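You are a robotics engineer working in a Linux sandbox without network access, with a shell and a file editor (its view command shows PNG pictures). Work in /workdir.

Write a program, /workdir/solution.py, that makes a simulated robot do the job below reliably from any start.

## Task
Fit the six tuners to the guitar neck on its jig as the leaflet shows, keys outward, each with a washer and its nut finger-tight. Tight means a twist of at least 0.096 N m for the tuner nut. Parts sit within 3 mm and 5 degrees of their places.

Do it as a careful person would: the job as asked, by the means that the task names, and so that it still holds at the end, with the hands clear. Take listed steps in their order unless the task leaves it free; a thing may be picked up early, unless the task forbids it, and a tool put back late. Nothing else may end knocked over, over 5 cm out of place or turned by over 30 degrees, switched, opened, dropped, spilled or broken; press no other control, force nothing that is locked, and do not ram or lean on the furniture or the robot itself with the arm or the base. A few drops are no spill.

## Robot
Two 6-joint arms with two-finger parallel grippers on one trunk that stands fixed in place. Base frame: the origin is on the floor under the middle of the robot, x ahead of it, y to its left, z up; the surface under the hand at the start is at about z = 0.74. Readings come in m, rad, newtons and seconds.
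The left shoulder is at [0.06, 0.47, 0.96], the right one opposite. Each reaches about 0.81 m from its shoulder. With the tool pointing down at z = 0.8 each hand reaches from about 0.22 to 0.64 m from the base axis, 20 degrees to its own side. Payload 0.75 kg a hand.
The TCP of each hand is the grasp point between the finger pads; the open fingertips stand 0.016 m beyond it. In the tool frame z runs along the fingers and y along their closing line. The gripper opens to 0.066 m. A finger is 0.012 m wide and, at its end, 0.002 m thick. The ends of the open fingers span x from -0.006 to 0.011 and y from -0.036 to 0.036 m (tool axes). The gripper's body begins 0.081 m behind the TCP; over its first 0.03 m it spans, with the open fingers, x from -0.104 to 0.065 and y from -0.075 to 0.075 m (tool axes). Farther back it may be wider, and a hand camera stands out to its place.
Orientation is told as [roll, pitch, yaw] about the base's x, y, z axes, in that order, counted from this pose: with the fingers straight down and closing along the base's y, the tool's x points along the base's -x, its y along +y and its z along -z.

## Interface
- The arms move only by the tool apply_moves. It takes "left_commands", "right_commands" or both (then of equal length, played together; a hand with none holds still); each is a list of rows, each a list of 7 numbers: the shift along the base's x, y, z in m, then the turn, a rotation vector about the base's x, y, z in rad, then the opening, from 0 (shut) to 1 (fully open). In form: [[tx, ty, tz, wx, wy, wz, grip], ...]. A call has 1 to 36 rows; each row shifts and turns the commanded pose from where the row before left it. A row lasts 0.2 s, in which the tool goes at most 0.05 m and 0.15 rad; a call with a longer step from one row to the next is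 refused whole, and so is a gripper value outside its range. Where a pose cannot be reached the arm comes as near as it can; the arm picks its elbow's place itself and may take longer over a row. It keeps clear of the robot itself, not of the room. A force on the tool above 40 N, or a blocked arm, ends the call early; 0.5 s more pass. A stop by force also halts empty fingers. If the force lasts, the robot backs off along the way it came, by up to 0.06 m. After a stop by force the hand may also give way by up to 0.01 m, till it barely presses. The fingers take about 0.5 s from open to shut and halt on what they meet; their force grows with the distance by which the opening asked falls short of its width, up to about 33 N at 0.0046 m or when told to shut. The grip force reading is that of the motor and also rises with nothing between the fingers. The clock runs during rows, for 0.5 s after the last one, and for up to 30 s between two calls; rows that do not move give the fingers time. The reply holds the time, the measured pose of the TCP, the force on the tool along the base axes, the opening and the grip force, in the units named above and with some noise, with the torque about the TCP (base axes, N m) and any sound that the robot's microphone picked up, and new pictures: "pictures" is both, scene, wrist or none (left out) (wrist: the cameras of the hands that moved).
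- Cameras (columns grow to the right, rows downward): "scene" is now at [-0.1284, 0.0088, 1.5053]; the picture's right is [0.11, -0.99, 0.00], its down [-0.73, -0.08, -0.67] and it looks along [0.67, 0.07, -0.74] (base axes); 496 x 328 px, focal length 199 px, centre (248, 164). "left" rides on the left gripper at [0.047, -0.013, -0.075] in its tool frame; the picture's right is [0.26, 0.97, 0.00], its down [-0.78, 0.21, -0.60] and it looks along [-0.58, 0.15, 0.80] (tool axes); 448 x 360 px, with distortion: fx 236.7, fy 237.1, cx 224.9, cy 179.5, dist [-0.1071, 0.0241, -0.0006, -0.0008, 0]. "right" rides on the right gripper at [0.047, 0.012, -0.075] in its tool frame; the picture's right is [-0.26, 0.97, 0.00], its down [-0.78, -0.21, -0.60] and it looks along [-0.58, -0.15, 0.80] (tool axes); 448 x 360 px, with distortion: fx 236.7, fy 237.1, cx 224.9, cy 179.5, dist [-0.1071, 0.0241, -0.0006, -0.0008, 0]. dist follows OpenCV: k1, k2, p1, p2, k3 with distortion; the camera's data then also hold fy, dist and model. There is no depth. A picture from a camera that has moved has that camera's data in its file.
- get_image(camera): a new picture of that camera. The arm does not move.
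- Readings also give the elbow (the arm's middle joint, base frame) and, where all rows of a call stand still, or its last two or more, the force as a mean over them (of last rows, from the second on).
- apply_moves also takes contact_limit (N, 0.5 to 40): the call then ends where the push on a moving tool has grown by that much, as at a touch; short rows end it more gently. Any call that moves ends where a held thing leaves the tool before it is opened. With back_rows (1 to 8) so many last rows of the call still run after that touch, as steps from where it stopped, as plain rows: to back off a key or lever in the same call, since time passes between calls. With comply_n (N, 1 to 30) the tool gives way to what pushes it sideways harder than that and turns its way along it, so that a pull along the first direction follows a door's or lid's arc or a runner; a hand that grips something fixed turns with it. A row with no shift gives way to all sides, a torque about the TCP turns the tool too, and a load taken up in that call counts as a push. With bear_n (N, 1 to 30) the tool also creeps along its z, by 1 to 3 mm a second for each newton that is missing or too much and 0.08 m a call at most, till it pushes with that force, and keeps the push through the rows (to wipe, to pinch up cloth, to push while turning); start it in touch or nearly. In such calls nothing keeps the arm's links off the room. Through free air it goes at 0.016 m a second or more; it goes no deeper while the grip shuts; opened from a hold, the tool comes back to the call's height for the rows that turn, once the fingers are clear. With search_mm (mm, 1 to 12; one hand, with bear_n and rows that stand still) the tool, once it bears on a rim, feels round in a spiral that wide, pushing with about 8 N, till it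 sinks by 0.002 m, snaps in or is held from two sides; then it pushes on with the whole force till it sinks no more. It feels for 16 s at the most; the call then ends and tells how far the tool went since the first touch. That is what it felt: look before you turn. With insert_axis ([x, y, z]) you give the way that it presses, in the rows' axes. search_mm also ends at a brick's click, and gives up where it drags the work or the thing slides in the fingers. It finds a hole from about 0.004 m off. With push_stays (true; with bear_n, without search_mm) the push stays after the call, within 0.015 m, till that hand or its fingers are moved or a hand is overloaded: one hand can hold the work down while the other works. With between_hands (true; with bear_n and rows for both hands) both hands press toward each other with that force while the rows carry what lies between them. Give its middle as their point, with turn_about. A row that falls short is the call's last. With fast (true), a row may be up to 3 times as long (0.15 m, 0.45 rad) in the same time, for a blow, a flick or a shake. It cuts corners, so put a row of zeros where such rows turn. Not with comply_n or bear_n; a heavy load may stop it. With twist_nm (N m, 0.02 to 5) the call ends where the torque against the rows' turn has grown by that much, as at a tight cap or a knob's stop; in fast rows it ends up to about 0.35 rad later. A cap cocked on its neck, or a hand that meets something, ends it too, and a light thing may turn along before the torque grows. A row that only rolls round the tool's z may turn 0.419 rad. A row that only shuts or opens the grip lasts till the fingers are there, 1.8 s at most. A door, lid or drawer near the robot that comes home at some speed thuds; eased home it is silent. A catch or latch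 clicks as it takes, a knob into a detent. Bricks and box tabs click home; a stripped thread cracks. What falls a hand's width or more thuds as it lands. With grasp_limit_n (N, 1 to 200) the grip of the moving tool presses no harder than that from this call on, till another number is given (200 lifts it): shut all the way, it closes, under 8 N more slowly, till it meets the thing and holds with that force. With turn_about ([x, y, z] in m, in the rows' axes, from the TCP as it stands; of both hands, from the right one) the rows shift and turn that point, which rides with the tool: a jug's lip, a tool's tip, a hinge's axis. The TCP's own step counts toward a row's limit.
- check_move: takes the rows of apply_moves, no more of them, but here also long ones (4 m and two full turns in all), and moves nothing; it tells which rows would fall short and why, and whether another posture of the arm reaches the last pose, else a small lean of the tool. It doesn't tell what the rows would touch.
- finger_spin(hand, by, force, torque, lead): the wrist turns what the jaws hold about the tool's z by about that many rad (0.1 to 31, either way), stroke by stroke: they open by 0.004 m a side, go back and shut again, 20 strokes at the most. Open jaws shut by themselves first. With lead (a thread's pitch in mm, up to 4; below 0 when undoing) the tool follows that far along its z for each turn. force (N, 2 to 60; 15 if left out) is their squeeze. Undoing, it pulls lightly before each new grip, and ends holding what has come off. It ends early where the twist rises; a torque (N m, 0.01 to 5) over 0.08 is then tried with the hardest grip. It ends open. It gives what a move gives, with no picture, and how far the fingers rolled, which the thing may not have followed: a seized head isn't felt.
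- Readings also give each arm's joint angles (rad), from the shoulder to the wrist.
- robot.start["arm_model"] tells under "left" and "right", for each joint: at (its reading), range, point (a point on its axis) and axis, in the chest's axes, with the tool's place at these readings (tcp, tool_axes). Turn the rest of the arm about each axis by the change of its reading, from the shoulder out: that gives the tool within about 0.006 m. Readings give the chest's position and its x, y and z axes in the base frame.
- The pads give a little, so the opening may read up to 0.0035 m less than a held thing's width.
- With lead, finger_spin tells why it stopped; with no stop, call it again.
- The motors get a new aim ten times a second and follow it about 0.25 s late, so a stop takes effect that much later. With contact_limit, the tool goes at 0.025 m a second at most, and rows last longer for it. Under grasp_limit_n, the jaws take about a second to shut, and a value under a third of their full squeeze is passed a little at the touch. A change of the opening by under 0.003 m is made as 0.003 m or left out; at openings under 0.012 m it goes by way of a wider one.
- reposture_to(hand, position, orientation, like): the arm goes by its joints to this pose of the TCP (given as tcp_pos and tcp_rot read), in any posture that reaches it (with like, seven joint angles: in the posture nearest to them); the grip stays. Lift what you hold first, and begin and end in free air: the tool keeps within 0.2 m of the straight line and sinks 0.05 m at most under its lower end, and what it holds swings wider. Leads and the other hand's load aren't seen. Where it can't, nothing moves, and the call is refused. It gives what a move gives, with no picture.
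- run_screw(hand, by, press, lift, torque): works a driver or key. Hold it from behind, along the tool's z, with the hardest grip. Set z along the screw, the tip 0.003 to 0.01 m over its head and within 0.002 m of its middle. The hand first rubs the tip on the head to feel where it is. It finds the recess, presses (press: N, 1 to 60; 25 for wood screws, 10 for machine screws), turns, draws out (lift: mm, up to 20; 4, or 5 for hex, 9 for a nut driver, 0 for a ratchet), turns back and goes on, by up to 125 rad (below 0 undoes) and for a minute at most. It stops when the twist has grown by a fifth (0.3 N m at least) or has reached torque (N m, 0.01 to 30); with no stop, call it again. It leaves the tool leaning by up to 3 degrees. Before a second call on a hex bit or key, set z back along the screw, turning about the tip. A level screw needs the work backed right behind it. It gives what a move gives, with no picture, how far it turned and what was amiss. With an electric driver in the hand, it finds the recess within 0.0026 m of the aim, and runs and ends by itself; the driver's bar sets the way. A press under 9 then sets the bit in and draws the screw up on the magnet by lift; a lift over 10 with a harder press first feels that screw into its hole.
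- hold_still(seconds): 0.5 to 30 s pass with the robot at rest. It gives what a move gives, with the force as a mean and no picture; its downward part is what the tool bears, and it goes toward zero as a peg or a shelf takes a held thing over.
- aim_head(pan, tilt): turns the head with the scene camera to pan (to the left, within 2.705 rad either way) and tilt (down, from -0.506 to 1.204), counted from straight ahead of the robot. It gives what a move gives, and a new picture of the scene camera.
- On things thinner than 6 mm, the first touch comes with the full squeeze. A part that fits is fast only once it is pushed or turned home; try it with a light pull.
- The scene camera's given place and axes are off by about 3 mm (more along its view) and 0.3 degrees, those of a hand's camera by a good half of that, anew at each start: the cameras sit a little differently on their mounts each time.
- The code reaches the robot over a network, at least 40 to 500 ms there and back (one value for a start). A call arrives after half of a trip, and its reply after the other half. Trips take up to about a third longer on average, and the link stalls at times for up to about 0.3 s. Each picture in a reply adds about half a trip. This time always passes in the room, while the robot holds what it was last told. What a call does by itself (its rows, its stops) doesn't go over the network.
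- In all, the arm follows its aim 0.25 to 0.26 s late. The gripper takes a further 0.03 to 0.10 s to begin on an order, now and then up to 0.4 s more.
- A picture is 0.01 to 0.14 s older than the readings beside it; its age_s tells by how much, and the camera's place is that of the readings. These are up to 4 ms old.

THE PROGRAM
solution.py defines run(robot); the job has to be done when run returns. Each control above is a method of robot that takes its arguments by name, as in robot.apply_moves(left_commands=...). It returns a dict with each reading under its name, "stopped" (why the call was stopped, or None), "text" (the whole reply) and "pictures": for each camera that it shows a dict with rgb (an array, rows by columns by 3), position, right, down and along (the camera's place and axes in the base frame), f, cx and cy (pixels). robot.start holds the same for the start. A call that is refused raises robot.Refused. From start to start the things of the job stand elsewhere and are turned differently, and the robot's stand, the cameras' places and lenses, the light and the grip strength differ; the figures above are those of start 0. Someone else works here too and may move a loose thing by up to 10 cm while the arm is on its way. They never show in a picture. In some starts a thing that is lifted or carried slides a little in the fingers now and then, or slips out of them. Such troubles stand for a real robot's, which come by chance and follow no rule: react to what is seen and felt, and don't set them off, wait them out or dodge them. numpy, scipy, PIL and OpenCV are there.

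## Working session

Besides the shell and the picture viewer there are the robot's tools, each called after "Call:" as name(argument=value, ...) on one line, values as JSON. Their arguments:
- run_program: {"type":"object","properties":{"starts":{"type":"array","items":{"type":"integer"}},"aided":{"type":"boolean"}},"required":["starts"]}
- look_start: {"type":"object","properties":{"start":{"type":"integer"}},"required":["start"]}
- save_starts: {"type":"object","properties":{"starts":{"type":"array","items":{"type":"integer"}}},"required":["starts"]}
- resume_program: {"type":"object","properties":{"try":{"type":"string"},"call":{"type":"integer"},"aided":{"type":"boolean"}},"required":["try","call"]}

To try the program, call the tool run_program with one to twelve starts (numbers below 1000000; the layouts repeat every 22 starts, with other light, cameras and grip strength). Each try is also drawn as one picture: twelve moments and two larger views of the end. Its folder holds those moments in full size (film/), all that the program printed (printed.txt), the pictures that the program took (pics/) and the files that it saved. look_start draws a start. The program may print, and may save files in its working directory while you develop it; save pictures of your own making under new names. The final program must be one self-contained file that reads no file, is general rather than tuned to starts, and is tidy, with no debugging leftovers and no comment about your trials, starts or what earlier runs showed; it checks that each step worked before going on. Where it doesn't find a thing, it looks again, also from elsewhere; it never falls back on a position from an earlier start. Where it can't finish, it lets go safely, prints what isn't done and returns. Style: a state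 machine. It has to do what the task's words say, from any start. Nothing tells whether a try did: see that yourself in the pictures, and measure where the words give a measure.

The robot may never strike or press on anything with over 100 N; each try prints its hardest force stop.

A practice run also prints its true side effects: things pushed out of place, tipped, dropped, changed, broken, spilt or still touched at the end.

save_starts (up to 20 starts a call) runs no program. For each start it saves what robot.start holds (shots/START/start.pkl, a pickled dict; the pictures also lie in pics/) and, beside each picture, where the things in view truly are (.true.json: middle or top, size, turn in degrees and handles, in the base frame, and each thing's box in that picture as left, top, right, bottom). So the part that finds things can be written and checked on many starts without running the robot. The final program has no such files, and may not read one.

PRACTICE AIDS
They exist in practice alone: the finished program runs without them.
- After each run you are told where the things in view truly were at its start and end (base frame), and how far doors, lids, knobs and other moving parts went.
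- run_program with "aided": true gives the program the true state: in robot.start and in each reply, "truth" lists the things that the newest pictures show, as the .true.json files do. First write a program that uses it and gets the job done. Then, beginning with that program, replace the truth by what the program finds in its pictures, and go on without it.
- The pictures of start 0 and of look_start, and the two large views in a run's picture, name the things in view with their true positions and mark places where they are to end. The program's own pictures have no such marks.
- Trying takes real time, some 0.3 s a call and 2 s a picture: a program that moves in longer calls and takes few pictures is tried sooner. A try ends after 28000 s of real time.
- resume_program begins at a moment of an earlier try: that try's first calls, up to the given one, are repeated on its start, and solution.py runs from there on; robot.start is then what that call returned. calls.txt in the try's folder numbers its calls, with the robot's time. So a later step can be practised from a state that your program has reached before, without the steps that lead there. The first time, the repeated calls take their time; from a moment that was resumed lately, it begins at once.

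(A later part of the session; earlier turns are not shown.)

```bash
cd /workdir/dev; cat src/20_view.py src/30_fingers_plate.py src/40_tuner.py
```

```text
# ---------------------------------------------------------------- pictures

def camera_pose(picture):
    u, _, vt = np.linalg.svd(np.array([picture["right"], picture["down"], picture["along"]], float).T)
    return frame(u @ vt, picture["position"])


def sample(image, uv):
    if image.ndim == 3:
        return np.stack([sample(channel, uv) for channel in cv2.split(image)], -1)
    return map_coordinates(image, [uv[..., 1], uv[..., 0]], order=1, cval=np.nan)


class View:
    """A picture together with its camera's pose and lens."""

    def __init__(self, picture, hand=None):
        self.rgb = picture["rgb"].astype(np.float32)
        self.red, self.green, self.blue = cv2.split(self.rgb)
        self.grey = self.rgb.mean(2)
        self.focal = np.array([picture["f"], picture.get("fy", picture["f"])])
        self.centre = np.array([picture["cx"], picture["cy"]])
        self.lens = np.array(picture.get("dist", np.zeros(5)), float)
        self.hidden = np.zeros(self.grey.shape, np.uint8)
        self.pose = camera_pose(picture)
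        if hand:
            self.joints, self.opening, self.tool = hand.joints, hand.opening, hand.pose
            self.pose = self.tool @ hand.mount
            for side in (-1, 1):
                self.hide(place(self.tool, finger_hull(side, self.opening)), 2)

    @property
    def eye(self):
        return self.pose[:3, 3]

    def project(self, points):
        local = (np.asarray(points) - self.eye) @ self.pose[:3, :3]
        depth = np.maximum(local[..., 2], MM)
        x, y = local[..., 0] / depth, local[..., 1] / depth
        r2 = np.minimum(x * x + y * y, 3)
        k1, k2, p1, p2, k3 = self.lens
        gain = 1 + r2 * (k1 + r2 * (k2 + r2 * k3))
        return np.stack([x * gain + 2 * p1 * x * y + p2 * (r2 + 2 * x * x),
                         y * gain + p1 * (r2 + 2 * y * y) + 2 * p2 * x * y], -1) * self.focal + self.centre

    def at_height(self, uv, z):
        """Where the rays through the pixels meet the level z."""
        matrix = np.array([[self.focal[0], 0, self.centre[0]], [0, self.focal[1], self.centre[1]], [0, 0, 1]])
        xy = cv2.undistortPoints(np.asarray(uv, float).reshape(-1, 1, 2), matrix, self.lens).reshape(-1, 2)
        rays = np.c_[xy, np.ones(len(xy))] @ self.pose[:3, :3].T
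        return self.eye + rays * ((z - self.eye[2]) / np.minimum(rays[:, 2], -1e-3))[:, None]

    def silhouette(self, points, margin=0):
        mask = np.zeros_like(self.hidden)
        hull = cv2.convexHull(np.round(np.clip(self.project(points), -2000, 2000) * 8).astype(np.int32))
        cv2.fillConvexPoly(mask, hull, 1, shift=3)
        return cv2.dilate(mask, np.ones((2 * margin + 1,) * 2, np.uint8)) if margin else mask

    def hide(self, points, margin=0):
        """Leave out the part of the picture that a convex body covers."""
        self.hidden |= self.silhouette(points, margin)

    def open_at(self, uv):
        return sample(self.hidden.astype(np.float32), uv) < 0.01

    def plan(self, image, T, half, step):
        """The image as seen from above on the xy plane of T; NaN where it is hidden."""
        xs, ys = (np.arange(-round(h / step), round(h / step) + 1) * step for h in half)
        grid = np.stack(np.meshgrid(xs, ys, [0.0], indexing="ij"), -1)[:, :, 0]
        uv = self.project(place(T, grid))
        return np.where(self.open_at(uv), sample(image, uv), np.nan)


class Edges:
    """Points on a thing's outline, across which a grey image brightens along `normals`, or a colour image changes."""

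    def __init__(self, image, points, tangents, normals, step, weight=1.0, check=None):
        self.image, self.points, self.tangents, self.normals = image, points, tangents, normals
        self.step, self.weight, self.check = step, weight, check

    def measure(self, view, T, radius):
        """Search the picture across each projected point for the edge; gives the hits."""
        uv = view.project(place(T, self.points))
        along = unit(view.project(place(T, self.points + self.tangents * 1e-4)) - uv)
        across = along[:, ::-1] * [1, -1]
        outward = view.project(place(T, self.points + self.normals * 1e-4)) - uv
        across *= np.sign((outward * across).sum(1))[:, None]
        offsets = np.arange(-radius - 1.5, radius + 1.51, 0.5)
        profile = sample(self.image, uv[:, None] + across[:, None] * offsets[:, None])
        rise = profile[:, 4:] - profile[:, :-4]
        rise = np.nan_to_num(norm(rise, 2) if rise.ndim == 3 else rise, nan=-999)
        best = np.clip(rise.argmax(1), 1, rise.shape[1] - 2)
        before, peak, after = (rise[np.arange(len(rise)), best + k] for k in (-1, 0, 1))
        offset = offsets[best + 2] + 0.25 * (before - after) / np.minimum(before - 2 * peak + after, -1e-6)
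        good = (peak > self.step) & (peak >= np.maximum(before, after)) & (np.minimum(before, after) > -900)
        hits = uv + across * np.where(good, offset, 0)[:, None]
        visible = view.open_at(uv)
        good &= visible & view.open_at(hits)
        if self.check:
            good &= self.check(hits, across)
        return self.points[good], hits[good], across[good], np.full(good.sum(), self.weight), visible.sum()


class Fit:
    """The pose at which a thing's outline matches a picture, near a guess with the given spread along `axes`."""

    def __init__(self, view, outline, guess, spread, radii=(6, 4, 2.5, 1.5), axes=np.eye(3)):
        x = np.zeros(6)

        def pose(x):
            return frame(rot(axes @ x[3:]) @ guess[:3, :3], guess[:3, 3] + axes @ x[:3])

        def misses(x):
            return ((view.project(place(pose(x), points)) - hits) * across).sum(1)

        for radius in radii:
            found = [edges.measure(view, pose(x), radius) for edges in outline(view, pose(x))]
            points, hits, across, weights = (np.concatenate([f[k] for f in found]) for k in range(4))
            scale = max(0.4, radius / 4)
            for _ in range(4):
                miss = misses(x)
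                J = np.stack([(misses(x + 1e-6 * e) - miss) / 1e-6 for e in np.eye(6)], 1)
                w = weights / (1 + (miss / scale) ** 2) / (2 * scale) ** 2
                information = J.T @ (J * w[:, None])
                x = x - np.linalg.solve(information + np.diag(spread ** -2), J.T @ (w * miss) + x / spread ** 2)
        self.pose = pose(x)
        self.count = int((np.abs(misses(x)) < 0.8).sum())
        self.share = self.count / max(sum(f[4] for f in found), 1)


def best_fit(view, outline, guesses, freedom):
    return max((Fit(view, outline, guess, freedom, (3, 2, 1.5, 1.5)) for guess in guesses), key=lambda fit: fit.count)


def around(guess, reach, step=1.5 * MM):
    """The guess shifted level over a round grid."""
    shifts = lattice(*[np.arange(-(reach // step), reach // step + 1) * step] * 2, [0])
    return [moved(guess, shift) for shift in shifts if norm(shift) < reach + step / 2]


def spread(across, height, tilt, yaw):
    return np.array([across * MM, across * MM, height * MM, tilt * DEG, tilt * DEG, yaw * DEG])


def facing(view, T, points, normals):
    """Which of the upright walls under these points the camera sees."""
    return ((place(inverse(T), view.eye) - points) * normals).sum(1) > 0


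class Pattern:
    """What a level thing looks like from above: polygons that are bright (+), dark (-) or either (0)."""

    def __init__(self, step, *layers):
        self.step = step
        cells = np.ceil(np.abs(np.vstack([corners[:, :2] for corners, _ in layers])).max(0) / step).astype(int)
        self.half, values = cells * step, np.zeros(2 * cells + 1, np.float32)
        for corners, value in layers:
            cv2.fillPoly(values, [np.round((corners[:, :2] / step + cells)[:, ::-1] * 8).astype(np.int32)], value, shift=3)
        self.values = np.where(values > 0, values / values[values > 0].sum(), values / -values[values < 0].sum())

    def search(self, view, image, guess, reach, yaws):
        """The best pose within reach of the guess, and how well it matches (up to 1)."""
        matches = []
        for yaw in yaws:
            T = guess @ flat((0, 0, 0), yaw * DEG)
            plan = np.ma.masked_invalid(view.plan(image, T, self.half + reach, self.step))
            plan = plan.filled(plan.mean() if plan.count() else 0).astype(np.float32)
            contrast, mean, power = (cv2.matchTemplate(values, weights / 2, cv2.TM_CCORR) for values, weights in
                                     ((plan, self.values), (plan, np.abs(self.values)), (plan ** 2, np.abs(self.values))))
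            scores = contrast / np.sqrt(np.maximum(power - mean ** 2, 0) + 150)
            shift = np.unravel_index(scores.argmax(), scores.shape) - (np.array(scores.shape) - 1) / 2
            matches.append((T @ flat([*shift * self.step, 0]), float(scores.max())))
        return max(matches, key=lambda match: match[1])


def grown(corners, margin):
    return corners + np.sign(corners - corners.mean(0)) * margin


def disc(centre, radius):
    return circle((*centre[:2], 0), radius, 16)[0]


def level(T, z):
    """The pose set upright at the height z."""
    return flat([*T[:2, 3], z], yaw_of(T))


# ---------------------------------------------------------------- the fingers in the picture

def finger_outline(view, _):
    back, across = np.linspace(0.002, 0.04, 14), np.linspace(0.2, 0.8, 7)
    (left, right), half, parts = (-0.002, 0.0074), view.opening / 2, []
    for side in (-1, 1):
        parts += [(np.c_[left - 0.3775 * back, side * (half + 0.109 * back), TIP_Z - back],
                   np.tile([0.3775, -side * 0.109, 1], (14, 1)), np.tile([-1, 0, 0], (14, 1))),
                  (np.c_[left + (right - left) * across, np.full(7, side * half), np.full(7, TIP_Z)],
                   np.tile([1, 0, 0], (7, 1)), np.tile([0, 0, 1], (7, 1))),
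                  (np.c_[right + 0.0002 + 0.211 * back, side * (half + 0.0031 + 0.405 * back), TIP_Z - back][:7],
                   np.tile([-0.211, -side * 0.405, 1], (7, 1)), np.tile([0.3, side, 0], (7, 1)))]
    return [Edges(view.rgb.max(2), *joined(parts), 10)]


# ---------------------------------------------------------------- the jig

PLATE_TOP, POCKET_DEPTH = 0.756, 0.004
PLATE = rectangle(-0.0431, 0.0431, -0.077, 0.073)
POCKET = rectangle(-0.01025, 0.01025, -0.0113, 0.0113)
SEATS = np.array([[x, y, 0] for y in (0.038, 0, -0.038) for x in (0.025, -0.025)])
JIG_POINTS = np.vstack([lattice(steps(-0.07, 0.07, 0.007), steps(-0.09, 0.085, 0.007), [-0.004]),
                        lattice(steps(-0.043, 0.043, 0.005), steps(-0.077, 0.073, 0.005), [0]),
                        lattice(steps(-0.048, 0.048, 0.008), steps(0.085, 0.56, 0.008), [-0.004]),
                        lattice(steps(-0.048, 0.048, 0.008), steps(0.48, 0.54, 0.008), [0.01, 0.03])])
PLATE_PATTERN = Pattern(MM, (grown(PLATE, 0.011), -1), (PLATE, 1), *[(POCKET + seat[:2], -3) for seat in SEATS])
LEAFLET_PATTERN = Pattern(4 * MM, (rectangle(-0.02, 0.02, -0.28, 0.28), -1), (rectangle(0, 0.02, -0.225, 0.225), 0),
                          (rectangle(0, 0.02, -0.205, 0.205), 1))


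def is_red(view):
    return (view.red > 1.9 * view.green) & (view.red > 1.9 * view.blue) & (view.red > 60)


def plate_outline(view, T):
    parts = [polygon(PLATE, 0, 0.004, 0.03)]
    for seat in SEATS:
        points, tangents, normals = polygon(POCKET + seat[:2], 0, 0.003)
        parts.append((points, tangents, -normals))
    points, tangents, normals = joined(parts)
    wall = facing(view, T, points, normals)
    redness, red = view.red - 1.45 * view.green, is_red(view).astype(np.float32)

    def red_inside(hits, across):
        return sample(red, hits + 3 * across) > 0.5

    return [Edges(redness, points[k], tangents[k], -normals[k], 12, weight, red_inside)
            for k, weight in ((~wall, 1.0), (wall, 0.01))]


def locate_plate(view, guess):
    """The plate's pose in a hand picture whose camera may be a few centimetres and degrees off."""
    rough, _ = PLATE_PATTERN.search(view, is_red(view) * 100.0, guess, 0.05, np.arange(-10, 11, 2.5))
    return Fit(view, plate_outline, rough, spread(20, 20, 8, 8), (12, 9, 6, 4, 2.5, 1.5, 1.5))


def find_leaflet(scene, plate):
    """The middle of the leaflet's lower edge, with x pointing to its back."""
    return LEAFLET_PATTERN.search(scene, scene.blue, level(moved(plate, [0.17, 0.2, 0]), TABLE), np.array([0.11, 0.2]),
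                                  np.arange(-25, 26, 2))


def fit_mount(hand, views):
    """The camera's place on the hand, from where the fingers show in its pictures."""
    view = views[0]
    view.rgb = np.sort([v.rgb for v in views], axis=0)[-2]
    view.hidden[:] = 0
    view.pose = hand.given_mount
    tries = [Fit(view, finger_outline, flat(shift), spread(6, 6, 0.15, 0.15), (12, 9, 6, 4, 2.5, 1.5))
             for shift in np.vstack([np.zeros(3), np.eye(3), -np.eye(3)]) * 0.003]
    fit = max(tries, key=lambda f: f.count)
    return inverse(fit.pose) @ hand.given_mount, fit.share


def calibrate(sightings, plate):
    """Solve for each arm's joint offsets and for the plate's pose.

    sightings: for each hand a list of (joints, the plate's pose in the camera frame).
    """
    hands = list(sightings)
    mounts = [hand.mount for hand in hands]
    prior = np.r_[[0.008, 0.008, 2 * DEG], np.tile(np.r_[[0.03, 0.015, 0.015, 0.08, 0.04, 0.04], [0.002] * 3,
                                                         [0.3 * MM] * 3, [0.2 * DEG] * 3], len(hands))]

    def apply(x):
        for hand, mount, own in zip(hands, mounts, x[3:].reshape(len(hands), -1)):
            hand.offsets, hand.shift, hand.tip = own[:6], own[6:9], own[9:12]
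            hand.mount = turned(mount, rot(own[12:]), np.array([0, 0, TIP_Z]))
        return moved(plate, [x[0], x[1], 0]) @ flat((0, 0, 0), x[2])

    def misses(x):
        T, out = apply(x), []
        for hand in hands:
            for joints, seen in sightings[hand]:
                S = hand.pose_at(joints) @ hand.mount @ seen
                out += [(S[:3, 3] - T[:3, 3]) / (0.4 * MM), rotvec(S[:3, :3] @ T[:3, :3].T) / (0.15 * DEG)]
        return np.concatenate(out + [x / prior])

    solution = least_squares(misses, np.zeros(len(prior)), x_scale=prior, loss="soft_l1", f_scale=2)
    return apply(solution.x), np.sqrt(np.mean(solution.fun ** 2))


# ---------------------------------------------------------------- the tuners
# A tuner's frame stands at the foot of its post, with the key along +x.

PINCH = np.array([0.003, 0, 0.008])
BODY, BODY_TOP = rectangle(-0.0096, 0.0096, -0.0106, 0.0106), 0.0114
BUSH_RADIUS, BUSH_TOP, POST_RADIUS, POST_TOP = 0.0049, 0.033, 0.0028, 0.0433
KEY_MIDDLE, KEY_TOP = 0.0307, 0.011
KEY = np.array([[KEY_MIDDLE + 0.0083 * np.sign(c) * abs(c) ** 0.725, 0.01055 * np.sign(s) * abs(s) ** 0.725]
                for c, s in circle((0, 0, 0), 1, 28)[0][:, :2]])
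TUNER_BASE_POINTS = np.vstack([lattice(steps(-0.01, 0.01, 0.004), steps(-0.011, 0.011, 0.004), [0.012]),
                               lattice(steps(0.022, 0.039, 0.004), steps(-0.0105, 0.0105, 0.004), [KEY_TOP])])
TUNER_POINTS = np.vstack([TUNER_BASE_POINTS, cylinder(BUSH_RADIUS, 0.018, 0.024), cylinder(BUSH_RADIUS, 0.028, BUSH_TOP),
                          cylinder(POST_RADIUS, 0.038, POST_TOP)])


def in_sight(view, T, points, solids, margin=1):
    """Which of the points lie clear of the solids' outlines in the picture."""
    cover = sum(view.silhouette(place(T, solid), margin) for solid in solids).astype(np.float32)
    return sample(cover, view.project(place(T, points))) < 0.01


def tuner_outline(view, T):
    points, tangents, normals = polygon(KEY, KEY_TOP, 1, 0.25)
    wall = facing(view, T, points, normals)
    parts = [((points, tangents, normals), ~wall, 1.0), ((points, tangents, normals), wall, 0.3),
             (polygon(BODY, BODY_TOP, 0.0015), True, 0.6)]
    solids = [cylinder(BUSH_RADIUS, BODY_TOP, BUSH_TOP), cylinder(POST_RADIUS, BUSH_TOP, POST_TOP),
              prism(rectangle(0.01, 0.0225, -0.002, 0.002), 0.007, 0.011)]
    edges = []
    for (points, tangents, normals), chosen, weight in parts:
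        keep = chosen & in_sight(view, T, points, solids)
        edges.append(Edges(view.blue, points[keep], tangents[keep], -normals[keep], 10, weight))
    return edges


def flanks(view, T, centre, radius, low, high):
    """The two lines along which the camera's rays graze an upright cylinder."""
    aside = np.cross(UP, unit((place(inverse(T), view.eye) - centre) * [1, 1, 0]))
    axis = centre + steps(low, high, 0.0007)[:, None] * UP
    return joined([(axis + side * radius, np.tile(UP, (len(axis), 1)), np.tile(side, (len(axis), 1))) for side in (aside, -aside)])


def post_edges(view, T, foot=np.zeros(3)):
    return joined([circle(foot + UP * POST_TOP, POST_RADIUS - 0.0004, 20), flanks(view, T, foot, POST_RADIUS, 0.036, POST_TOP - MM)])


def posts_outline(view, T):
    return [Edges(view.rgb, *joined([post_edges(view, T, seat - UP * POCKET_DEPTH) for seat in SEATS]), 14)]


def whole_tuner_outline(view, T):
    return tuner_outline(view, T) + [Edges(view.rgb, *post_edges(view, T), 14, 0.6)]


def tuner_in_hand(view, guess):
    """The pose of a tuner pinched by its bush; the pads leave it free only along their faces."""
    pads = np.c_[np.cross(view.tool[:3, 1], UP), view.tool[:3, 1], UP]
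    freedom = np.r_[np.array([2, 0.2, 2]) * MM, np.array([0.4, 4, 6]) * DEG]
    pinch = place(view.tool, PINCH)
    loose = Fit(view, whole_tuner_outline, guess, freedom, (4, 3, 2, 1.5, 1.5), pads)
    if loose.share > 0.6 and norm(loose.pose[:3, 3] - guess[:3, 3]) < 1.3 * MM and angle_between(loose.pose, guess) < 3.5 * DEG:
        return Fit(view, whole_tuner_outline, guess, spread(0.7, 0.2, 0.7, 2), (3, 2, 1.5, 1.5))
    guesses = [turned(raised(guess, drop * MM), rot(pads[:, 1] * swing * DEG) @ rot_z(yaw * DEG), pinch)
               for drop in (0, -4) for swing in (-10, 0, 10) for yaw in (-12, 0, 12)]
    return max([loose] + [Fit(view, whole_tuner_outline, T, freedom, (8, 5, 3, 2, 1.5), pads) for T in guesses],
               key=lambda fit: fit.share * np.sqrt(fit.count))


def sits_flat(view, seat):
    """Whether the tuner stands upright in its pocket rather than with an edge on the rim."""
    upright, *cocked = [Fit(view, whole_tuner_outline, seat @ frame(rot(axis * 11 * DEG), UP * 0.002 * norm(axis)),
                            spread(0.7, 0.5, 2, 2), (4, 3, 2, 1.5, 1.5))
                        for axis in (np.zeros(3), *circle((0, 0, 0), 1, 8)[0])]
    trace("sits", upright.count, round(upright.share, 2), round(max(fit.share for fit in cocked), 2))
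    return upright.share > max(0.45, max(fit.share for fit in cocked) - 0.08)


def find_tuners(view):
    """Fits of the upright tuners that a hand picture shows well."""
    step, half = 0.0015, 0.3
    below = flat([*view.eye[:2], TABLE + KEY_TOP])
    plan = view.plan(view.blue, below, (half, half), step)
    light = np.log(np.nan_to_num(plan, nan=np.nanmedian(plan)) + 8).astype(np.float32)
    round_spot = cv2.getStructuringElement(cv2.MORPH_ELLIPSE, (9, 9))
    solid = cv2.morphologyEx(light, cv2.MORPH_OPEN, round_spot)
    raised_spots = cv2.morphologyEx(solid, cv2.MORPH_TOPHAT, cv2.getStructuringElement(cv2.MORPH_ELLIPSE, (19, 19)))
    _, _, stats, centres = cv2.connectedComponentsWithStats((raised_spots > 0.35).astype(np.uint8))
    probes = np.array([[x, y, BODY_TOP] for x in (-0.007, 0, 0.007) for y in (-0.008, 0.008)]
                      + [[x, 0, KEY_TOP] for x in (0.013, 0.016, 0.019)])
    gaps = np.array([[x, y, KEY_TOP] for x in (0.014, 0.018) for y in (-0.009, -0.006, 0.006, 0.009)])
    fits = []
    for area, centre in zip(stats[1:, 4] * step ** 2, centres[1:]):
        key = place(below, [*(centre[::-1] * step - half), -KEY_TOP])
        if not 1.5e-4 < area < 6e-4 or norm(key[:2] - view.eye[:2]) > 1.6 * (view.eye[2] - TABLE):
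            continue

        def contrast(T):
            on, off = (np.nan_to_num(sample(view.blue, view.project(place(T, p)))) for p in (probes, gaps))
            return np.sqrt(on).mean() - np.sqrt(off).mean()

        guess = max((flat(key, yaw) @ flat([-KEY_MIDDLE, 0, 0]) for yaw in np.arange(0, 360, 5) * DEG), key=contrast)
        fit = Fit(view, tuner_outline, guess, spread(4, 1.0, 0.3, 10), (3, 2.5, 1.5, 1.5))
        if fit.share > 0.66 and fit.count > 42:
            fits.append(fit)
    return fits
```

```bash
cd /workdir/dev; cat src/45_neck.py src/50_board.py src/60_room.py src/70_job.py
```

```text
# ---------------------------------------------------------------- the neck
# Its frame stands on the headstock's face, amid the six holes, with the heel along +y.

HEAD_THICKNESS, HOLE_RADIUS, FRETBOARD_TOP = 0.015, 0.00522, 0.012
NECK_BALANCE, NECK_SEAT = 0.243, 0.022
HEAD = np.array([[-0.012, -0.086], [0.041, -0.072], [0.039, 0.06], [0.024, 0.077], [-0.024, 0.077], [-0.039, 0.06],
                 [-0.041, -0.066]])
HEAD_POINTS = lattice(steps(-0.041, 0.041, 0.004), steps(-0.082, 0.09, 0.004), [0])
NECK_POINTS = np.vstack([HEAD_POINTS, lattice(steps(-0.027, 0.027, 0.006), steps(0.094, 0.548, 0.006), [FRETBOARD_TOP + 0.002])])
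HEAD_PATTERN = Pattern(3 * MM, (rectangle(-0.056, 0.056, -0.1, 0.14), -1), (rectangle(-0.024, 0.024, 0.07, 0.1), 1), (HEAD, 1))
HOLES_PATTERN = Pattern(MM, *[(disc(seat, radius), value) for radius, value in ((0.009, 1), (0.005, -1)) for seat in SEATS])


def head_outline(view, T):
    points, tangents, normals = polygon(HEAD, 0, 0.003)
    rim = ~facing(view, T, points, normals) & (points[:, 1] < 0.07)
    return [Edges(view.red, *joined([circle(seat, HOLE_RADIUS, 20) for seat in SEATS]), 25),
            Edges(view.rgb, points[rim], tangents[rim], normals[rim], 20)]


def spot_neck(scene, guess):
    return HEAD_PATTERN.search(scene, scene.red - scene.blue, guess, np.array([0.2, 0.3]), range(-30, 31, 5))


def locate_neck(view, guess, reach=0.06, turn=24):
    rough, _ = HOLES_PATTERN.search(view, view.red, guess, reach, np.arange(-turn, turn + 1, 3))
    return Fit(view, head_outline, rough, spread(5, 5, 3, 4), (8, 6, 4, 2.5, 1.5, 1.5))


# ---------------------------------------------------------------- the peg board, washers and nuts
# A washer's or nut's frame stands in the middle of its top face; a nut has flats towards +x and -x.

BOARD, BOARD_TOP, PEG_TOP = rectangle(-0.0725, 0.0725, -0.055, 0.055), TABLE + 0.012, 0.008
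WASHER_RADIUS, WASHER_THICKNESS = 0.009, 0.0016
NUT_WIDTH, NUT_THICKNESS, BORE_RADIUS, THREAD_PITCH = 0.014, 0.0063, 0.005, 0.001
HEXAGON = circle((0, 0, 0), NUT_WIDTH / np.sqrt(3), 6)[0][:, :2] @ rot_z(np.pi / 2)[:2, :2].T
WASHER_PEGS = lattice([-0.051, -0.017], [-0.034, 0, 0.034], [PEG_TOP + WASHER_THICKNESS])
NUT_PEGS = lattice([0.017, 0.051], [-0.034, 0, 0.034], [PEG_TOP + NUT_THICKNESS])
BOARD_POINTS = lattice(steps(-0.0725, 0.0725, 0.005), steps(-0.055, 0.055, 0.005), [0])
BOARD_PATTERN = Pattern(3 * MM, (grown(BOARD, 0.015), -1), (BOARD, 1),
                        *[(disc(peg, 0.011), 0) for peg in (*WASHER_PEGS, *NUT_PEGS)])


def board_outline(view, T):
    points, tangents, normals = polygon(BOARD, 0, 0.005, 0.06)
    wall = facing(view, T, points, normals)
    return [Edges(view.blue, points[k], tangents[k], -normals[k], 20, weight) for k, weight in ((~wall, 1.0), (wall, 0.2))]


def spot_board(scene, guess):
    return BOARD_PATTERN.search(scene, scene.blue, guess, 0.3, range(-90, 90, 6))


def locate_board(view, guess, reach=0.11):
    rough, _ = BOARD_PATTERN.search(view, view.blue, guess, reach, np.arange(-36, 37, 3))
    return Fit(view, board_outline, rough, spread(4, 1.5, 0.3, 3), (8, 6, 4, 2.5, 1.5))


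def brass_end_ahead(view, board):
    """The full board's pose, turned so that +x points to the nuts."""
    rings = np.vstack([circle(peg, 0.0061, 12)[0] for peg in NUT_PEGS])
    return max([board, board @ flat((0, 0, 0), np.pi)],
               key=lambda T: np.nansum(sample(view.green - view.blue, view.project(place(T, rings)))))


def washer_outline(view, T):
    parts = []
    for radius, outward in ((WASHER_RADIUS, 1), (HOLE_RADIUS, -1)):
        points, tangents, normals = circle((0, 0, 0), radius, int(radius * 4400))
        wall = facing(view, T, points, outward * normals)
        parts.append((points - UP * WASHER_THICKNESS * wall[:, None], tangents, outward * normals))
    return [Edges(view.rgb.max(2), *joined(parts), 12)]


def nut_outline(view, T):
    top, bottom = polygon(HEXAGON, 0, 0.0012), polygon(HEXAGON, -NUT_THICKNESS, 0.0012)
    wall = facing(view, T, top[0], top[2])
    return [Edges(view.rgb, *joined([top, [column[wall] for column in bottom], circle((0, 0, 0), BORE_RADIUS, 24)]), 14)]


class Ring:
    """A kind of part that goes from a peg of the board over a post."""

    def __init__(self, name, pegs, outline, width, thickness, reach_down, azimuths, release):
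        self.name, self.pegs, self.outline, self.width, self.thickness = name, pegs, outline, width, thickness
        self.release = release
        self.opening = width + 0.012
        self.body = cylinder(WASHER_RADIUS, -thickness, 0)
        self.leans, azimuths = lattice(RING_LEANS, azimuths, [0]).T[:2]
        self.grips = np.array([tips_at(-UP * reach_down, a * DEG, lean * DEG) for lean, a in zip(self.leans, azimuths)])

    def locate(self, view, guess, reach):
        return best_fit(view, self.outline, around(guess, reach), spread(2, 0.5, 1.5, 5))


RING_LEANS = [0, 12, 22, 30, -12, -22, -30, -36, -41, -45, -48, -51]
HEAD_FACE = NECK_SEAT + POCKET_DEPTH
WASHER_TOP = HEAD_FACE + WASHER_THICKNESS
LOOSE_NUT_TOP, TIGHT_NUT_TOP = 0.0402, WASHER_TOP + NUT_THICKNESS
WASHER = Ring("washer", WASHER_PEGS, washer_outline, 2 * WASHER_RADIUS, WASHER_THICKNESS, 0.004, range(0, 360, 10), 0.032)
NUT = Ring("nut", NUT_PEGS, nut_outline, NUT_WIDTH, NUT_THICKNESS, 0.005, range(30, 360, 60), LOOSE_NUT_TOP)


# ---------------------------------------------------------------- what stands where

STAND_POINTS = np.vstack([lattice([STAND_FRONT + 0.008], steps(-0.7, 0.7, 0.008), steps(0.77, STAND_TOP + 0.008, 0.012)),
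                          lattice([0.08, 0.11, 0.14], steps(-0.7, 0.7, 0.02), [STAND_TOP + 0.008])])
LEAFLET_POINTS = np.array([[LEAFLET_SLOPE * z - 0.008, y, z] for y in steps(-LEAFLET_SIZE[0] - 0.008, LEAFLET_SIZE[0] + 0.008, 0.012)
                           for z in steps(0, LEAFLET_SIZE[1] + 0.008, 0.012)])


class Room:
    """The last seen poses of the things on the table."""

    def __init__(self):
        self.plate = self.leaflet = self.neck = self.board = None
        self.loose_tuners = []
        self.used_spots = []
        self.neck_on = False
        self.seated, self.washers, self.tight = [], [], []

    def seat(self, index):
        """The pose of a tuner in its pocket, key outward."""
        return self.plate @ flat(SEATS[index] - UP * POCKET_DEPTH, 0 if SEATS[index, 0] > 0 else np.pi)

    def obstacles(self, apart_from=None):
        """Points on everything that the gripper must not touch, leaving out the part at the given pose and what lies under it."""
        things = [(np.eye(4), STAND_POINTS), (self.plate, JIG_POINTS), (self.leaflet, LEAFLET_POINTS),
                  (self.neck, NECK_POINTS), (self.board, BOARD_POINTS)]
        parts = [(T, TUNER_POINTS) for T in self.loose_tuners + [self.seat(k) for k in self.seated]]
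        parts += [(self.seat(k), cylinder(WASHER_RADIUS, WASHER_TOP, TIGHT_NUT_TOP)) for k in self.tight]
        if self.board is not None:
            parts += [(self.board @ flat([*peg[:2], 0]), cylinder(WASHER_RADIUS, PEG_TOP, PEG_TOP + NUT_THICKNESS))
                      for peg in (*WASHER_PEGS, *NUT_PEGS)]
        things += [(T, points) for T, points in parts if apart_from is None or apart(T, apart_from) > 0.008]
        points = np.vstack([place(T, points) for T, points in things if T is not None])
        if self.neck_on and apart_from is not None and apart(apart_from, self.plate) < 0.06:
            points = points[points[:, 2] > self.neck[2, 3] + MM]
        return points


def apart(A, B):
    return norm(A[:2, 3] - B[:2, 3])


# ---------------------------------------------------------------- the job

SURVEY_SPOTS = [(0.3, -0.32), (0.5, -0.4), (0.65, -0.2), (0.28, -0.12), (0.61, -0.03), (0.42, 0.05), (0.58, 0.15), (0.68, -0.38),
                (0.68, -0.08), (0.24, -0.42), (0.22, -0.22), (0.22, -0.03), (0.42, -0.25), (0.42, -0.1), (0.55, -0.12),
                (0.42, -0.52), (0.6, -0.52), (0.42, 0.22), (0.55, 0.05), (0.3, 0.12)]

TUNER_LEANS, TUNER_AZIMUTHS = lattice([0, 12, 22, 30, 38, 45, -12, -24, -36, -44, -51], range(0, 360, 10), [0]).T[:2]
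TUNER_GRIPS = np.array([tool_at(UP * (0.025 if lean > -40 else 0.029), attitude(azimuth * DEG, lean * DEG),
                                PINCH + UP * (0 if lean > -40 else 0.003)) for lean, azimuth in zip(TUNER_LEANS, TUNER_AZIMUTHS)])
CARRYING_COST = 0.6 * (TUNER_LEANS / 45) ** 2
SEATING_COST = (CARRYING_COST + np.where(TUNER_LEANS < -24, np.inf, 1.2 * (TUNER_LEANS / 45) ** 2)
                + np.interp(np.abs(wrap(TUNER_AZIMUTHS, 360)), [0, 40, 70, 100, 135, 160], [4, 2.5, 0.6, 0, 0, 0.4]))
REGRIP_COST = 2.0


NECK_GRIPS = [tool_at([0, NECK_BALANCE, 0.003 + 0.024 * np.sin(tilt * DEG) * 0.4], rot_y(tilt * DEG) @ attitude(yaw * DEG, lean * DEG), [0, 0, 0.006])
              for tilt in (0, 8, 15, 22) for lean, yaw in ((0, -90), (0, 90), (-15, -90), (-30, -90))]
NECK_OPENING = 0.06

STROKE_OPENING, STROKE_GRIP, SNUG_TWIST, TIGHT_TWIST = 0.03, 23, 0.1, 0.16
LOWEST_TIPS = WASHER_TOP + 0.0019
FLAT = 60 * DEG


class Job:
    """A state machine: each state is a method that does one step, checks it and returns the next state."""

    def __init__(self, robot):
        self.robot = robot
        self.left, self.right = self.hands = [Hand(robot, name) for name in ("left", "right")]
        self.room = Room()

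    def next_step(self):
        room = self.room
        if len(room.seated) < 6:
            return self.choose_tuner
        if not room.neck_on:
            return self.find_neck
        if len(room.tight) < 6:
            return self.choose_ring
        return self.finish

    def finish(self):
        for hand in self.hands:
            self.park(hand)

    # ------------------------------------------------------------ looking

    def park(self, hand):
        spot = frame(attitude(0, 0), hand.shoulder + [0.24, 0.05 * np.sign(hand.shoulder[1]), 0])
        if norm(hand.pose[:3, 3] - spot[:3, 3]) > 0.03:
            hand.travel(spot, 0.87)

    def take(self, hand):
        """Have the table to this hand alone."""
        self.park(self.left if hand is self.right else self.right)
        return hand

    def overview(self, pan=0.0):
        for hand in self.hands:
            self.park(hand)
        return View(self.robot.aim_head(pan=pan, tilt=0.9)["pictures"]["scene"])

    def viewpoints(self, hand, target, distance):
        """Free poses from which the hand's camera looks at the target, with a cost for each."""
        eye = hand.mount[:3, 3] + hand.mount[:3, 2] * distance
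        poses = np.array([tool_at(target, attitude(yaw * DEG, lean * DEG), eye)
                          for yaw in range(0, 360, 12) for lean in (37, 25, 12, 0, -12, -24)])
        obstacles = self.room.obstacles()
        poses = poses[hand.margin(poses) > 0.1]
        poses = [T for T in poses if OPEN_HAND.clearance(T, obstacles) > 0.012]
        return [(tilt_of(T @ hand.mount @ frame(rot_y(np.pi))) + 0.08 * abs(hand.joints_for(T)[5] - hand.joints[5])
                 + 0.3 * (hand is self.left), hand, T) for T in poses]

    def look_at(self, target, distance, hands=None, alone=True):
        """A hand picture of the target, from as nearly above as an arm can get."""
        for further in (1, 1.3, 1.7):
            choices = [c for hand in hands or self.hands for c in self.viewpoints(hand, target, distance * further)]
            if choices:
                _, hand, T = min(choices, key=lambda choice: choice[0])
                if alone:
                    self.take(hand)
                hand.grip = 1.0
                hand.travel(T)
                return hand.look()
        raise Trouble("no camera gets a view of the place")

    def relocate(self, guess, locate, distance, in_scene, hands=None):
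        """A view and a fit of a thing, which may have been moved since it was last seen."""
        for _ in range(4):
            view = self.look_at(guess[:3, 3], distance, hands)
            fit = locate(view, guess)
            trace("relocate", round(fit.share, 2), (fit.pose[:3, 3] - guess[:3, 3]) * 1e3, wrap(yaw_of(fit.pose) - yaw_of(guess)) / DEG)
            if fit.share > 0.5 and apart(fit.pose, guess) < 0.035:
                return view, fit.pose
            guess = level(fit.pose, guess[2, 3]) if fit.share > 0.5 else in_scene(self.overview(), guess)[0]
        raise Trouble("the neck or the peg board is no longer to be found")

    def sight_board(self):
        view, pose = self.relocate(self.room.board, locate_board, 0.2, spot_board)
        self.room.board = level(pose, BOARD_TOP)
        return view

    def sight_loose_neck(self):
        view, pose = self.relocate(self.room.neck, locate_neck, 0.2, spot_neck, [self.right])
        self.room.neck = level(pose, TABLE + HEAD_THICKNESS)
        return view

    # ------------------------------------------------------------ getting ready

    def find_things(self):
        room = self.room
        for pan in (0.0, 0.2, -0.2):
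            scene = self.overview(pan)
            room.plate, plate = PLATE_PATTERN.search(scene, is_red(scene) * 100.0, flat([0.48, 0, PLATE_TOP]),
                                                     np.array([0.2, 0.3]), (-5, 0, 5))
            room.leaflet, leaflet = find_leaflet(scene, room.plate)
            scene.hide(place(room.plate, JIG_POINTS))
            room.neck, neck = spot_neck(scene, flat([0.33, 0, TABLE + HEAD_THICKNESS]))
            room.board, board = spot_board(scene, flat([0.5, -0.2, BOARD_TOP]))
            trace("scores", plate, leaflet, neck, board)
            if min(plate, leaflet, neck, board) > 0.3:
                for hand in self.hands:
                    hand.leaflet = room.leaflet
                return self.calibrate_arms
        raise Trouble("the jig, the neck or the peg board was not found")

    def calibrate_arms(self):
        sightings = {}
        for hand in self.hands:
            self.take(hand)
            poses = []
            for distance in (0.187, 0.24, 0.3):
                if len(poses) < 20:
                    poses += [T for _, _, T in self.viewpoints(hand, self.room.plate[:3, 3], distance) if T[2, 3] > 0.81]
            chosen = [max(poses, key=lambda T: hand.joints_for(T)[5])]
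            while len(chosen) < 6:
                chosen.append(max(poses, key=lambda T: min(angle_between(T, S) + 3 * norm(T[:3, 2] - S[:3, 2]) for S in chosen)))
            views, sightings[hand] = [], []
            for T in sorted(chosen, key=lambda T: hand.joints_for(T)[5]):
                hand.travel(T)
                views.append(hand.look())
                fit = locate_plate(views[-1], self.room.plate)
                if fit.share > 0.5:
                    sightings[hand].append((hand.joints, inverse(views[-1].pose) @ fit.pose))
            hand.mount, share = fit_mount(hand, views)
            trace(hand.name, len(sightings[hand]), "fingers", share)
        self.room.plate, misfit = calibrate(sightings, self.room.plate)
        trace("plate", self.room.plate[:3, 3] * 1e3, yaw_of(self.room.plate) / DEG, misfit)
        return self.survey

    def note_tuners(self, view):
        """Add the loose tuners that the picture shows to the list, or put their poses right."""
        room = self.room
        for fit in find_tuners(view):
            T = level(fit.pose, TABLE)
            if min(apart(T, room.seat(k)) for k in range(6)) > 0.03:
                room.loose_tuners = [S for S in room.loose_tuners if apart(S, T) > 0.018] + [T]

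    def survey(self):
        room = self.room
        view = self.sight_board()
        room.board = brass_end_ahead(view, room.board)
        self.note_tuners(view)
        self.note_tuners(self.sight_loose_neck())
        trace("board", room.board[:3, 3] * 1e3, yaw_of(room.board) / DEG, "neck", room.neck[:3, 3] * 1e3, yaw_of(room.neck) / DEG)
        return self.search_tuners

    def search_tuners(self):
        room = self.room
        for spot in SURVEY_SPOTS:
            if len(room.loose_tuners) + len(room.seated) >= 6:
                break
            self.note_tuners(self.look_at(np.array([*spot, TABLE]), 0.22))
        trace([(*(T[:2, 3] * 1e3).round(), round(yaw_of(T) / DEG)) for T in room.loose_tuners])
        if not room.loose_tuners:
            raise Trouble("no more tuners were found")
        return self.choose_tuner
```

```bash
cd /workdir/dev; cat src/71_tuners.py src/72_neck.py
```

```text
    # ------------------------------------------------------------ tuners into the pockets

    def efforts(self, part, grips, opening=None):
        """For each hand and grip, how awkward it is at the part's pose; with an opening, also whether it is free."""
        poses = part @ grips
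        margins = np.array([np.minimum(hand.margin(poses), hand.margin(raised(poses, 0.06))) for hand in self.hands])
        costs = np.where(margins > 0.01, 0.15 / (0.05 + np.abs(margins)), np.inf)
        if opening:
            shape, obstacles = Shape(opening), self.room.obstacles(apart_from=part)
            obstacles = obstacles[norm(obstacles - part[:3, 3], 1) < 0.26]
            for k in np.flatnonzero(np.isfinite(costs).any(0)):
                gap = shape.clearance(poses[k], obstacles)
                costs[:, k] += np.interp(gap, [0.002, 0.006], [1, 0]) if gap > 0.002 else np.inf
        return costs

    def free_spots(self, tuner):
        """Poses on the bare table, amid the things that are known to stand on it, where this tuner could be set down."""
        room = self.room
        known = np.array([T[:2, 3] for T in (room.plate, room.neck, room.board, *room.loose_tuners)] + room.used_spots)
        faces = ConvexHull(known).equations
        obstacles = room.obstacles(apart_from=tuner)[::3, :2]
        spots = [*lattice(steps(0.24, 0.72, 0.03), steps(-0.5, 0.2, 0.03), [0])[:, :2], tuner[:2, 3]]
        spots = [p for p in spots if (faces[:, :2] @ p + faces[:, 2]).max() < 0.01 and norm(obstacles - p, 1).min() > 0.05]
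        return [flat([*p, TABLE], yaw) for p in spots for yaw in np.arange(0, 360, 30) * DEG + p.sum() * 50]

    def choose_tuner(self):
        """Choose a tuner and a grip that puts it into the next pocket, or else sets it down where such a grip will do."""
        room = self.room
        if not room.loose_tuners:
            return self.search_tuners
        self.seat = max(set(range(6)) - set(room.seated), key=lambda k: norm(room.seat(k)[:3, 3] - self.right.shoulder))
        seating = self.efforts(room.seat(self.seat), TUNER_GRIPS, 0.024) + SEATING_COST
        picks = [self.efforts(T, TUNER_GRIPS, 0.032) + CARRYING_COST for T in room.loose_tuners]
        plans = [(pick + seating, 0, T, None) for pick, T in zip(picks, room.loose_tuners)]
        if min(plan[0].min() for plan in plans) > seating.min() + REGRIP_COST:
            for pick, T in zip(picks, room.loose_tuners):
                def by_way_of(spot, opening=None):
                    there = self.efforts(spot, TUNER_GRIPS, opening)
                    onward = min((there + CARRYING_COST + seating).min(), 20 + 30 * norm(spot[:3, 3] - self.right.shoulder))
                    return pick + there, REGRIP_COST + onward + 2 * apart(spot, T), T, spot

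                rough = sorted(map(by_way_of, self.free_spots(T)), key=lambda plan: plan[0].min() + plan[1])
                plans += [by_way_of(plan[3], 0.032) for plan in rough[:24:3]]
        costs, onward, self.tuner, self.spot = min(plans, key=lambda plan: plan[0].min() + plan[1])
        if not np.isfinite(costs.min()):
            raise Trouble("no tuner can be reached")
        hand, grip = np.unravel_index(costs.argmin(), costs.shape)
        self.hand, self.grip = self.hands[hand], TUNER_GRIPS[grip]
        trace("plan", self.hand.name, self.tuner[:2, 3] * 1e3, "lean", TUNER_LEANS[grip], "az", TUNER_AZIMUTHS[grip], "cost", round(costs.min(), 2),
              "seat", self.seat, "spot", None if self.spot is None else (self.spot[:2, 3] * 1e3, round(onward, 1)))
        return self.pick_tuner

    def forget(self, tuner):
        self.room.used_spots.append(tuner[:2, 3])
        self.room.loose_tuners = [T for T in self.room.loose_tuners if apart(T, tuner) > 0.018]

    def pick_tuner(self):
        room, hand, planned = self.room, self.hand, self.tuner
        view = self.look_at(place(planned, [0.012, 0, 0.01]), 0.17, [hand])
        self.forget(planned)
        self.note_tuners(view)
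        tuner = min(room.loose_tuners, key=lambda T: apart(T, planned), default=None)
        if tuner is None or apart(tuner, planned) > 0.012 or angle_between(tuner, planned) > 10 * DEG:
            trace("tuner not at its place")
            return self.search_tuners
        hand.grip = 0.03 / FULL_OPENING
        hand.travel(raised(tuner @ self.grip, 0.03))
        good_view = (tuner @ self.grip @ hand.mount)[2, 2] < -0.4
        if good_view:
            fit = Fit(hand.look(), whole_tuner_outline, tuner, spread(3, 0.3, 0.1, 5))
            trace("near", fit.count, round(fit.share, 2), (fit.pose[:3, 3] - tuner[:3, 3]) * 1e3)
            if fit.share < 0.45:
                return self.choose_tuner
            tuner = level(fit.pose, TABLE)
        self.forget(tuner)
        hand.go(tuner @ self.grip, 0.008)
        hand.settle(tuner @ self.grip, PINCH)
        hand.set_opening(0, grasp_limit_n=FULL_GRIP)
        if not 0.0045 < hand.opening < 0.0105:
            trace("bad grip", hand.opening)
            self.let_go(hand, 0.03)
            return self.search_tuners
        if good_view:
            tuner = Fit(hand.look(), whole_tuner_outline, tuner, spread(2, 0.1, 0.5, 2), (4, 2.5, 1.5, 1.5)).pose
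        self.held = inverse(hand.pose) @ tuner
        return self.seat_tuner if self.spot is None else self.set_tuner_down

    def let_go(self, hand, opening, rise=0.03):
        hand.set_opening(opening)
        hand.go(raised(hand.pose, rise), 0.01)

    def carry(self, goal, height):
        self.hand.travel(goal, height)
        self.check_grip()

    def check_grip(self):
        if self.hand.opening < 0.003:
            raise Lost("a part slipped out of the fingers")

    def set_tuner_down(self):
        hand = self.hand
        goal = self.spot @ inverse(self.held)
        self.carry(raised(goal, 0.008), CLEAR_LEVEL + 0.02)
        hand.settle(raised(goal, 0.004), self.held[:3, 3], across=3 * MM, height=1.5 * MM, angle=2 * DEG)
        self.lower(goal, -1.0 * MM, 5)
        self.check_grip()
        self.room.loose_tuners.append(level(hand.pose @ self.held, TABLE))
        self.let_go(hand, 0.026)
        return self.choose_tuner

    def lower(self, goal, depth, most, step=1.5 * MM):
        """Take the held part down in small steps until it is at the depth over its goal; gives the height reached."""
        for _ in range(most):
            error = self.hand.error(goal, self.held[:3, 3])
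            if -error[2] < depth:
                break
            self.hand.nudge(np.r_[0.7 * error[:2], -step], self.held[:3, 3])
        return -self.hand.error(goal, self.held[:3, 3])[2]

    def seat_tuner(self):
        """Line the tuner up just over its pocket, by one picture of both, and lower it in."""
        room, hand = self.room, self.hand
        rim = raised(room.seat(self.seat), POCKET_DEPTH)
        self.carry(raised(rim @ inverse(self.held), 0.007), CLEAR_LEVEL + 0.02)
        for attempt in range(5):
            for turn in range(7):
                view = hand.look()
                fit = tuner_in_hand(view, hand.pose @ self.held)
                d = inverse(hand.pose @ self.held) @ fit.pose
                if turn == 0:
                    trace("in hand", fit.count, round(fit.share, 2), d[:3, 3] * 1e3, rotvec(d[:3, :3]) / DEG)
                if fit.share > 0.45 and (turn == 0 or norm(d[:3, 3]) > 1.2 * MM or angle_between(d, np.eye(4)) > 3 * DEG):
                    self.held = inverse(hand.pose) @ fit.pose
                plate = Fit(view, plate_outline, room.plate, spread(1, 1, 0.1, 0.1), (4, 3, 2, 1.5)).pose
                goal = plate @ inverse(room.plate) @ rim @ inverse(self.held)
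                twist = rotvec(goal[:3, :3] @ hand.pose[:3, :3].T)
                if abs(twist[2]) < 0.5 * DEG and norm(twist[:2]) < 2 * DEG:
                    break
                hand.go(raised(goal, 0.005))
                self.check_grip()
            settled = hand.settle(raised(goal, 0.0015), self.held[:3, 3], across=0.2 * MM, height=0.9 * MM, angle=np.pi, tries=40)
            height = self.lower(goal, -2.5 * MM, 4)
            trace("  try", attempt, "turns", turn, settled, "height %.1f" % (height * 1e3), (plate[:3, 3] - room.plate[:3, 3]) * 1e3)
            self.check_grip()
            if height < -1.3 * MM:
                self.let_go(hand, 0.024)
                return self.check_tuner
            hand.nudge(UP * 0.007)
        raise Trouble("a tuner does not go into its pocket")

    def check_tuner(self):
        room, hand = self.room, self.hand
        hand.set_opening(0.045)
        view = hand.look()
        plate = Fit(view, plate_outline, room.plate, spread(1, 1, 0.1, 0.1), (4, 3, 2, 1.5)).pose
        seat = plate @ inverse(room.plate) @ room.seat(self.seat)
        trace("truth", [(t['tilt'], t['foot_top_z']) for t in truths(self.robot, 'tuner') if norm(np.array(t['centre'][:2]) - place(seat, [0.0145, 0, 0])[:2]) < 0.02])
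        if sits_flat(view, seat):
            room.seated.append(self.seat)
            return self.next_step
        hand.set_opening(0.024)
        hand.go(seat @ self.grip, 0.008)
        hand.settle(seat @ self.grip, PINCH)
        hand.set_opening(0, grasp_limit_n=FULL_GRIP)
        self.held = inverse(hand.pose) @ raised(seat, 0.002)
        return self.seat_tuner

    # ------------------------------------------------------------ the neck onto the posts

    def find_neck(self):
        self.sight_loose_neck()
        return self.pick_neck

    def track_neck(self, guess, reach=0.02):
        """The neck's pose as the right hand's camera sees it."""
        view = self.right.look()
        fit = best_fit(view, head_outline, [raised(guess, k * 0.004) for k in range(-6, 3)], spread(2, 3, 1.5, 1))
        if fit.share < 0.6:
            fit = max(fit, locate_neck(view, guess, reach, 9), key=lambda fit: fit.count)
        trace("  neck", round(fit.share, 2), (fit.pose[:3, 3] - self.room.plate[:3, 3] - UP * NECK_SEAT) * 1e3, rotvec(fit.pose[:3, :3] @ self.room.plate[:3, :3].T) / DEG, "vs guess", (fit.pose[:3, 3] - guess[:3, 3]) * 1e3, "op %.1f" % (self.left.opening * 1e3), self.left.reply["left_ft_force"])
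        if fit.share < 0.45:
            raise Trouble("the headstock is out of sight")
        return fit.pose

    def pick_neck(self):
        """The left hand takes the neck where it balances, while the right hand's camera watches the headstock."""
        room = self.room
        self.hand = hand = self.left
        self.goal = raised(room.plate, NECK_SEAT)
        hand.grip = NECK_OPENING / FULL_OPENING
        grips = [G for G in NECK_GRIPS
                 if hand.margin(np.array([raised(T, h) @ G for T in (room.neck, self.goal) for h in (0, 0.05)])).min() > 0.02]
        if not grips:
            raise Trouble("the neck is out of reach")
        hand.travel(raised(room.neck @ grips[0], 0.08))
        self.grip = next((G for G in grips if hand.allows(moved(room.neck @ G, [-0.003, 0, 0]))), grips[-1])
        trace("neck grip", [k for k, G in enumerate(NECK_GRIPS) if G is self.grip], (room.neck @ self.grip)[:3, 3] * 1e3)
        hand.travel(raised(room.neck @ self.grip, 0.035))
        neck = self.track_neck(room.neck)
        if apart(neck, room.neck) > 0.004 or angle_between(neck, room.neck) > 4 * DEG:
            return self.find_neck
        hand.settle(raised(room.neck @ self.grip, 0.028), across=1.5 * MM, height=3 * MM, angle=1.5 * DEG)
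        hand.go(room.neck @ self.grip, 0.008)
        hand.settle(room.neck @ self.grip, across=1.2 * MM, height=1.2 * MM, angle=1.5 * DEG, tries=6)
        hand.set_opening(0, grasp_limit_n=FULL_GRIP)
        if not 0.04 < hand.opening < 0.054:
            self.let_go(hand, NECK_OPENING, 0.06)
            return self.find_neck
        self.held = inverse(hand.pose) @ self.track_neck(room.neck)
        return self.carry_neck

    def follow_neck(self):
        """See anew how the neck lies in the hand; gives its pose."""
        hand = self.left
        if hand.opening < 0.03:
            raise Lost("the neck slipped out of the fingers")
        neck = self.track_neck(hand.pose @ self.held)
        self.held = inverse(hand.pose) @ neck
        return neck

    def carry_neck(self):
        room, hand = self.room, self.left
        hand.go(raised(hand.pose, 0.012), 0.004)
        room.neck = self.follow_neck()
        lifted = raised(self.goal, 0.05)
        view = self.look_at(lifted[:3, 3] - UP * 0.02, 0.2, [self.right], alone=False)
        plate = Fit(view, plate_outline, room.plate, spread(1, 1, 0.2, 0.2), (4, 3, 2, 1.5))
        trace("plate", plate.share, (plate.pose[:3, 3] - room.plate[:3, 3]) * 1e3, rotvec(plate.pose[:3, :3]) / DEG)
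        self.goal = raised(plate.pose, NECK_SEAT)
        hand.go(level(room.neck, lifted[2, 3]) @ inverse(self.held), 0.01)
        hand.go(raised(self.goal, 0.05) @ inverse(self.held), 0.015)
        return self.align_neck

    def align_neck(self):
        """Bring the holes over the posts, and down to just over the bushes."""
        hand, neck = self.left, self.follow_neck()
        for _ in range(12):
            twist = np.abs(rotvec(neck[:3, :3] @ self.goal[:3, :3].T))
            if (twist < np.array([0.6, 1.2, 0.3]) * DEG).all():
                break
            hand.go(raised(self.goal, 0.041) @ inverse(self.held))
            neck = self.follow_neck()
        for height, across in ((0.037, 0.8), (0.031, 1.0), (0.026, 0.35)):
            hand.settle(raised(self.goal, height) @ inverse(self.held), self.held[:3, 3], across * MM, 1.2 * MM, np.pi, 16)
            self.follow_neck()
        return self.lower_neck

    def lower_neck(self):
        """Feel the holes onto the bushes and let the neck down."""
        hand, held = self.left, self.held
        for k in range(14):
            miss = self.goal[:3, 3] - (hand.pose @ self.held)[:3, 3]
            lag = hand.error(self.goal @ inverse(held), held[:3, 3])[2] - miss[2]
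            trace("lag %.1f" % (lag * 1e3))
            if -miss[2] < 0.019 or lag > 0.007:
                break
            stuck = lag > 0.0015
            dither = 0.7 * MM * stuck * np.array([np.cos(2.4 * k), np.sin(2.4 * k)])
            hand.nudge(np.r_[0.8 * miss[:2] + dither, -(0.6 if stuck else 1.5) * MM], held[:3, 3])
            self.follow_neck()
        if (hand.pose @ self.held)[2, 3] - self.goal[2, 3] > 0.019:
            hand.go(raised(hand.pose, 0.022), 0.005)
            return self.align_neck
        hand.go(raised(hand.pose, (self.goal @ inverse(held))[2, 3] - 0.002 - hand.pose[2, 3]), 0.002)
        self.track_neck(self.goal)
        self.let_go(hand, NECK_OPENING + 0.002, 0.06)
        return self.check_neck

    def check_neck(self):
        room = self.room
        room.neck = self.track_neck(raised(self.goal, 0.016))
        trace(truths(self.robot, "guitar neck"), [(t['tilt'], t['foot_top_z']) for t in truths(self.robot, 'tuner')])
        if norm(room.neck[:3, 3] - self.goal[:3, 3]) > 2.5 * MM:
            return self.pick_neck
        room.neck, room.neck_on = raised(room.plate, NECK_SEAT), True
        return self.next_step
```

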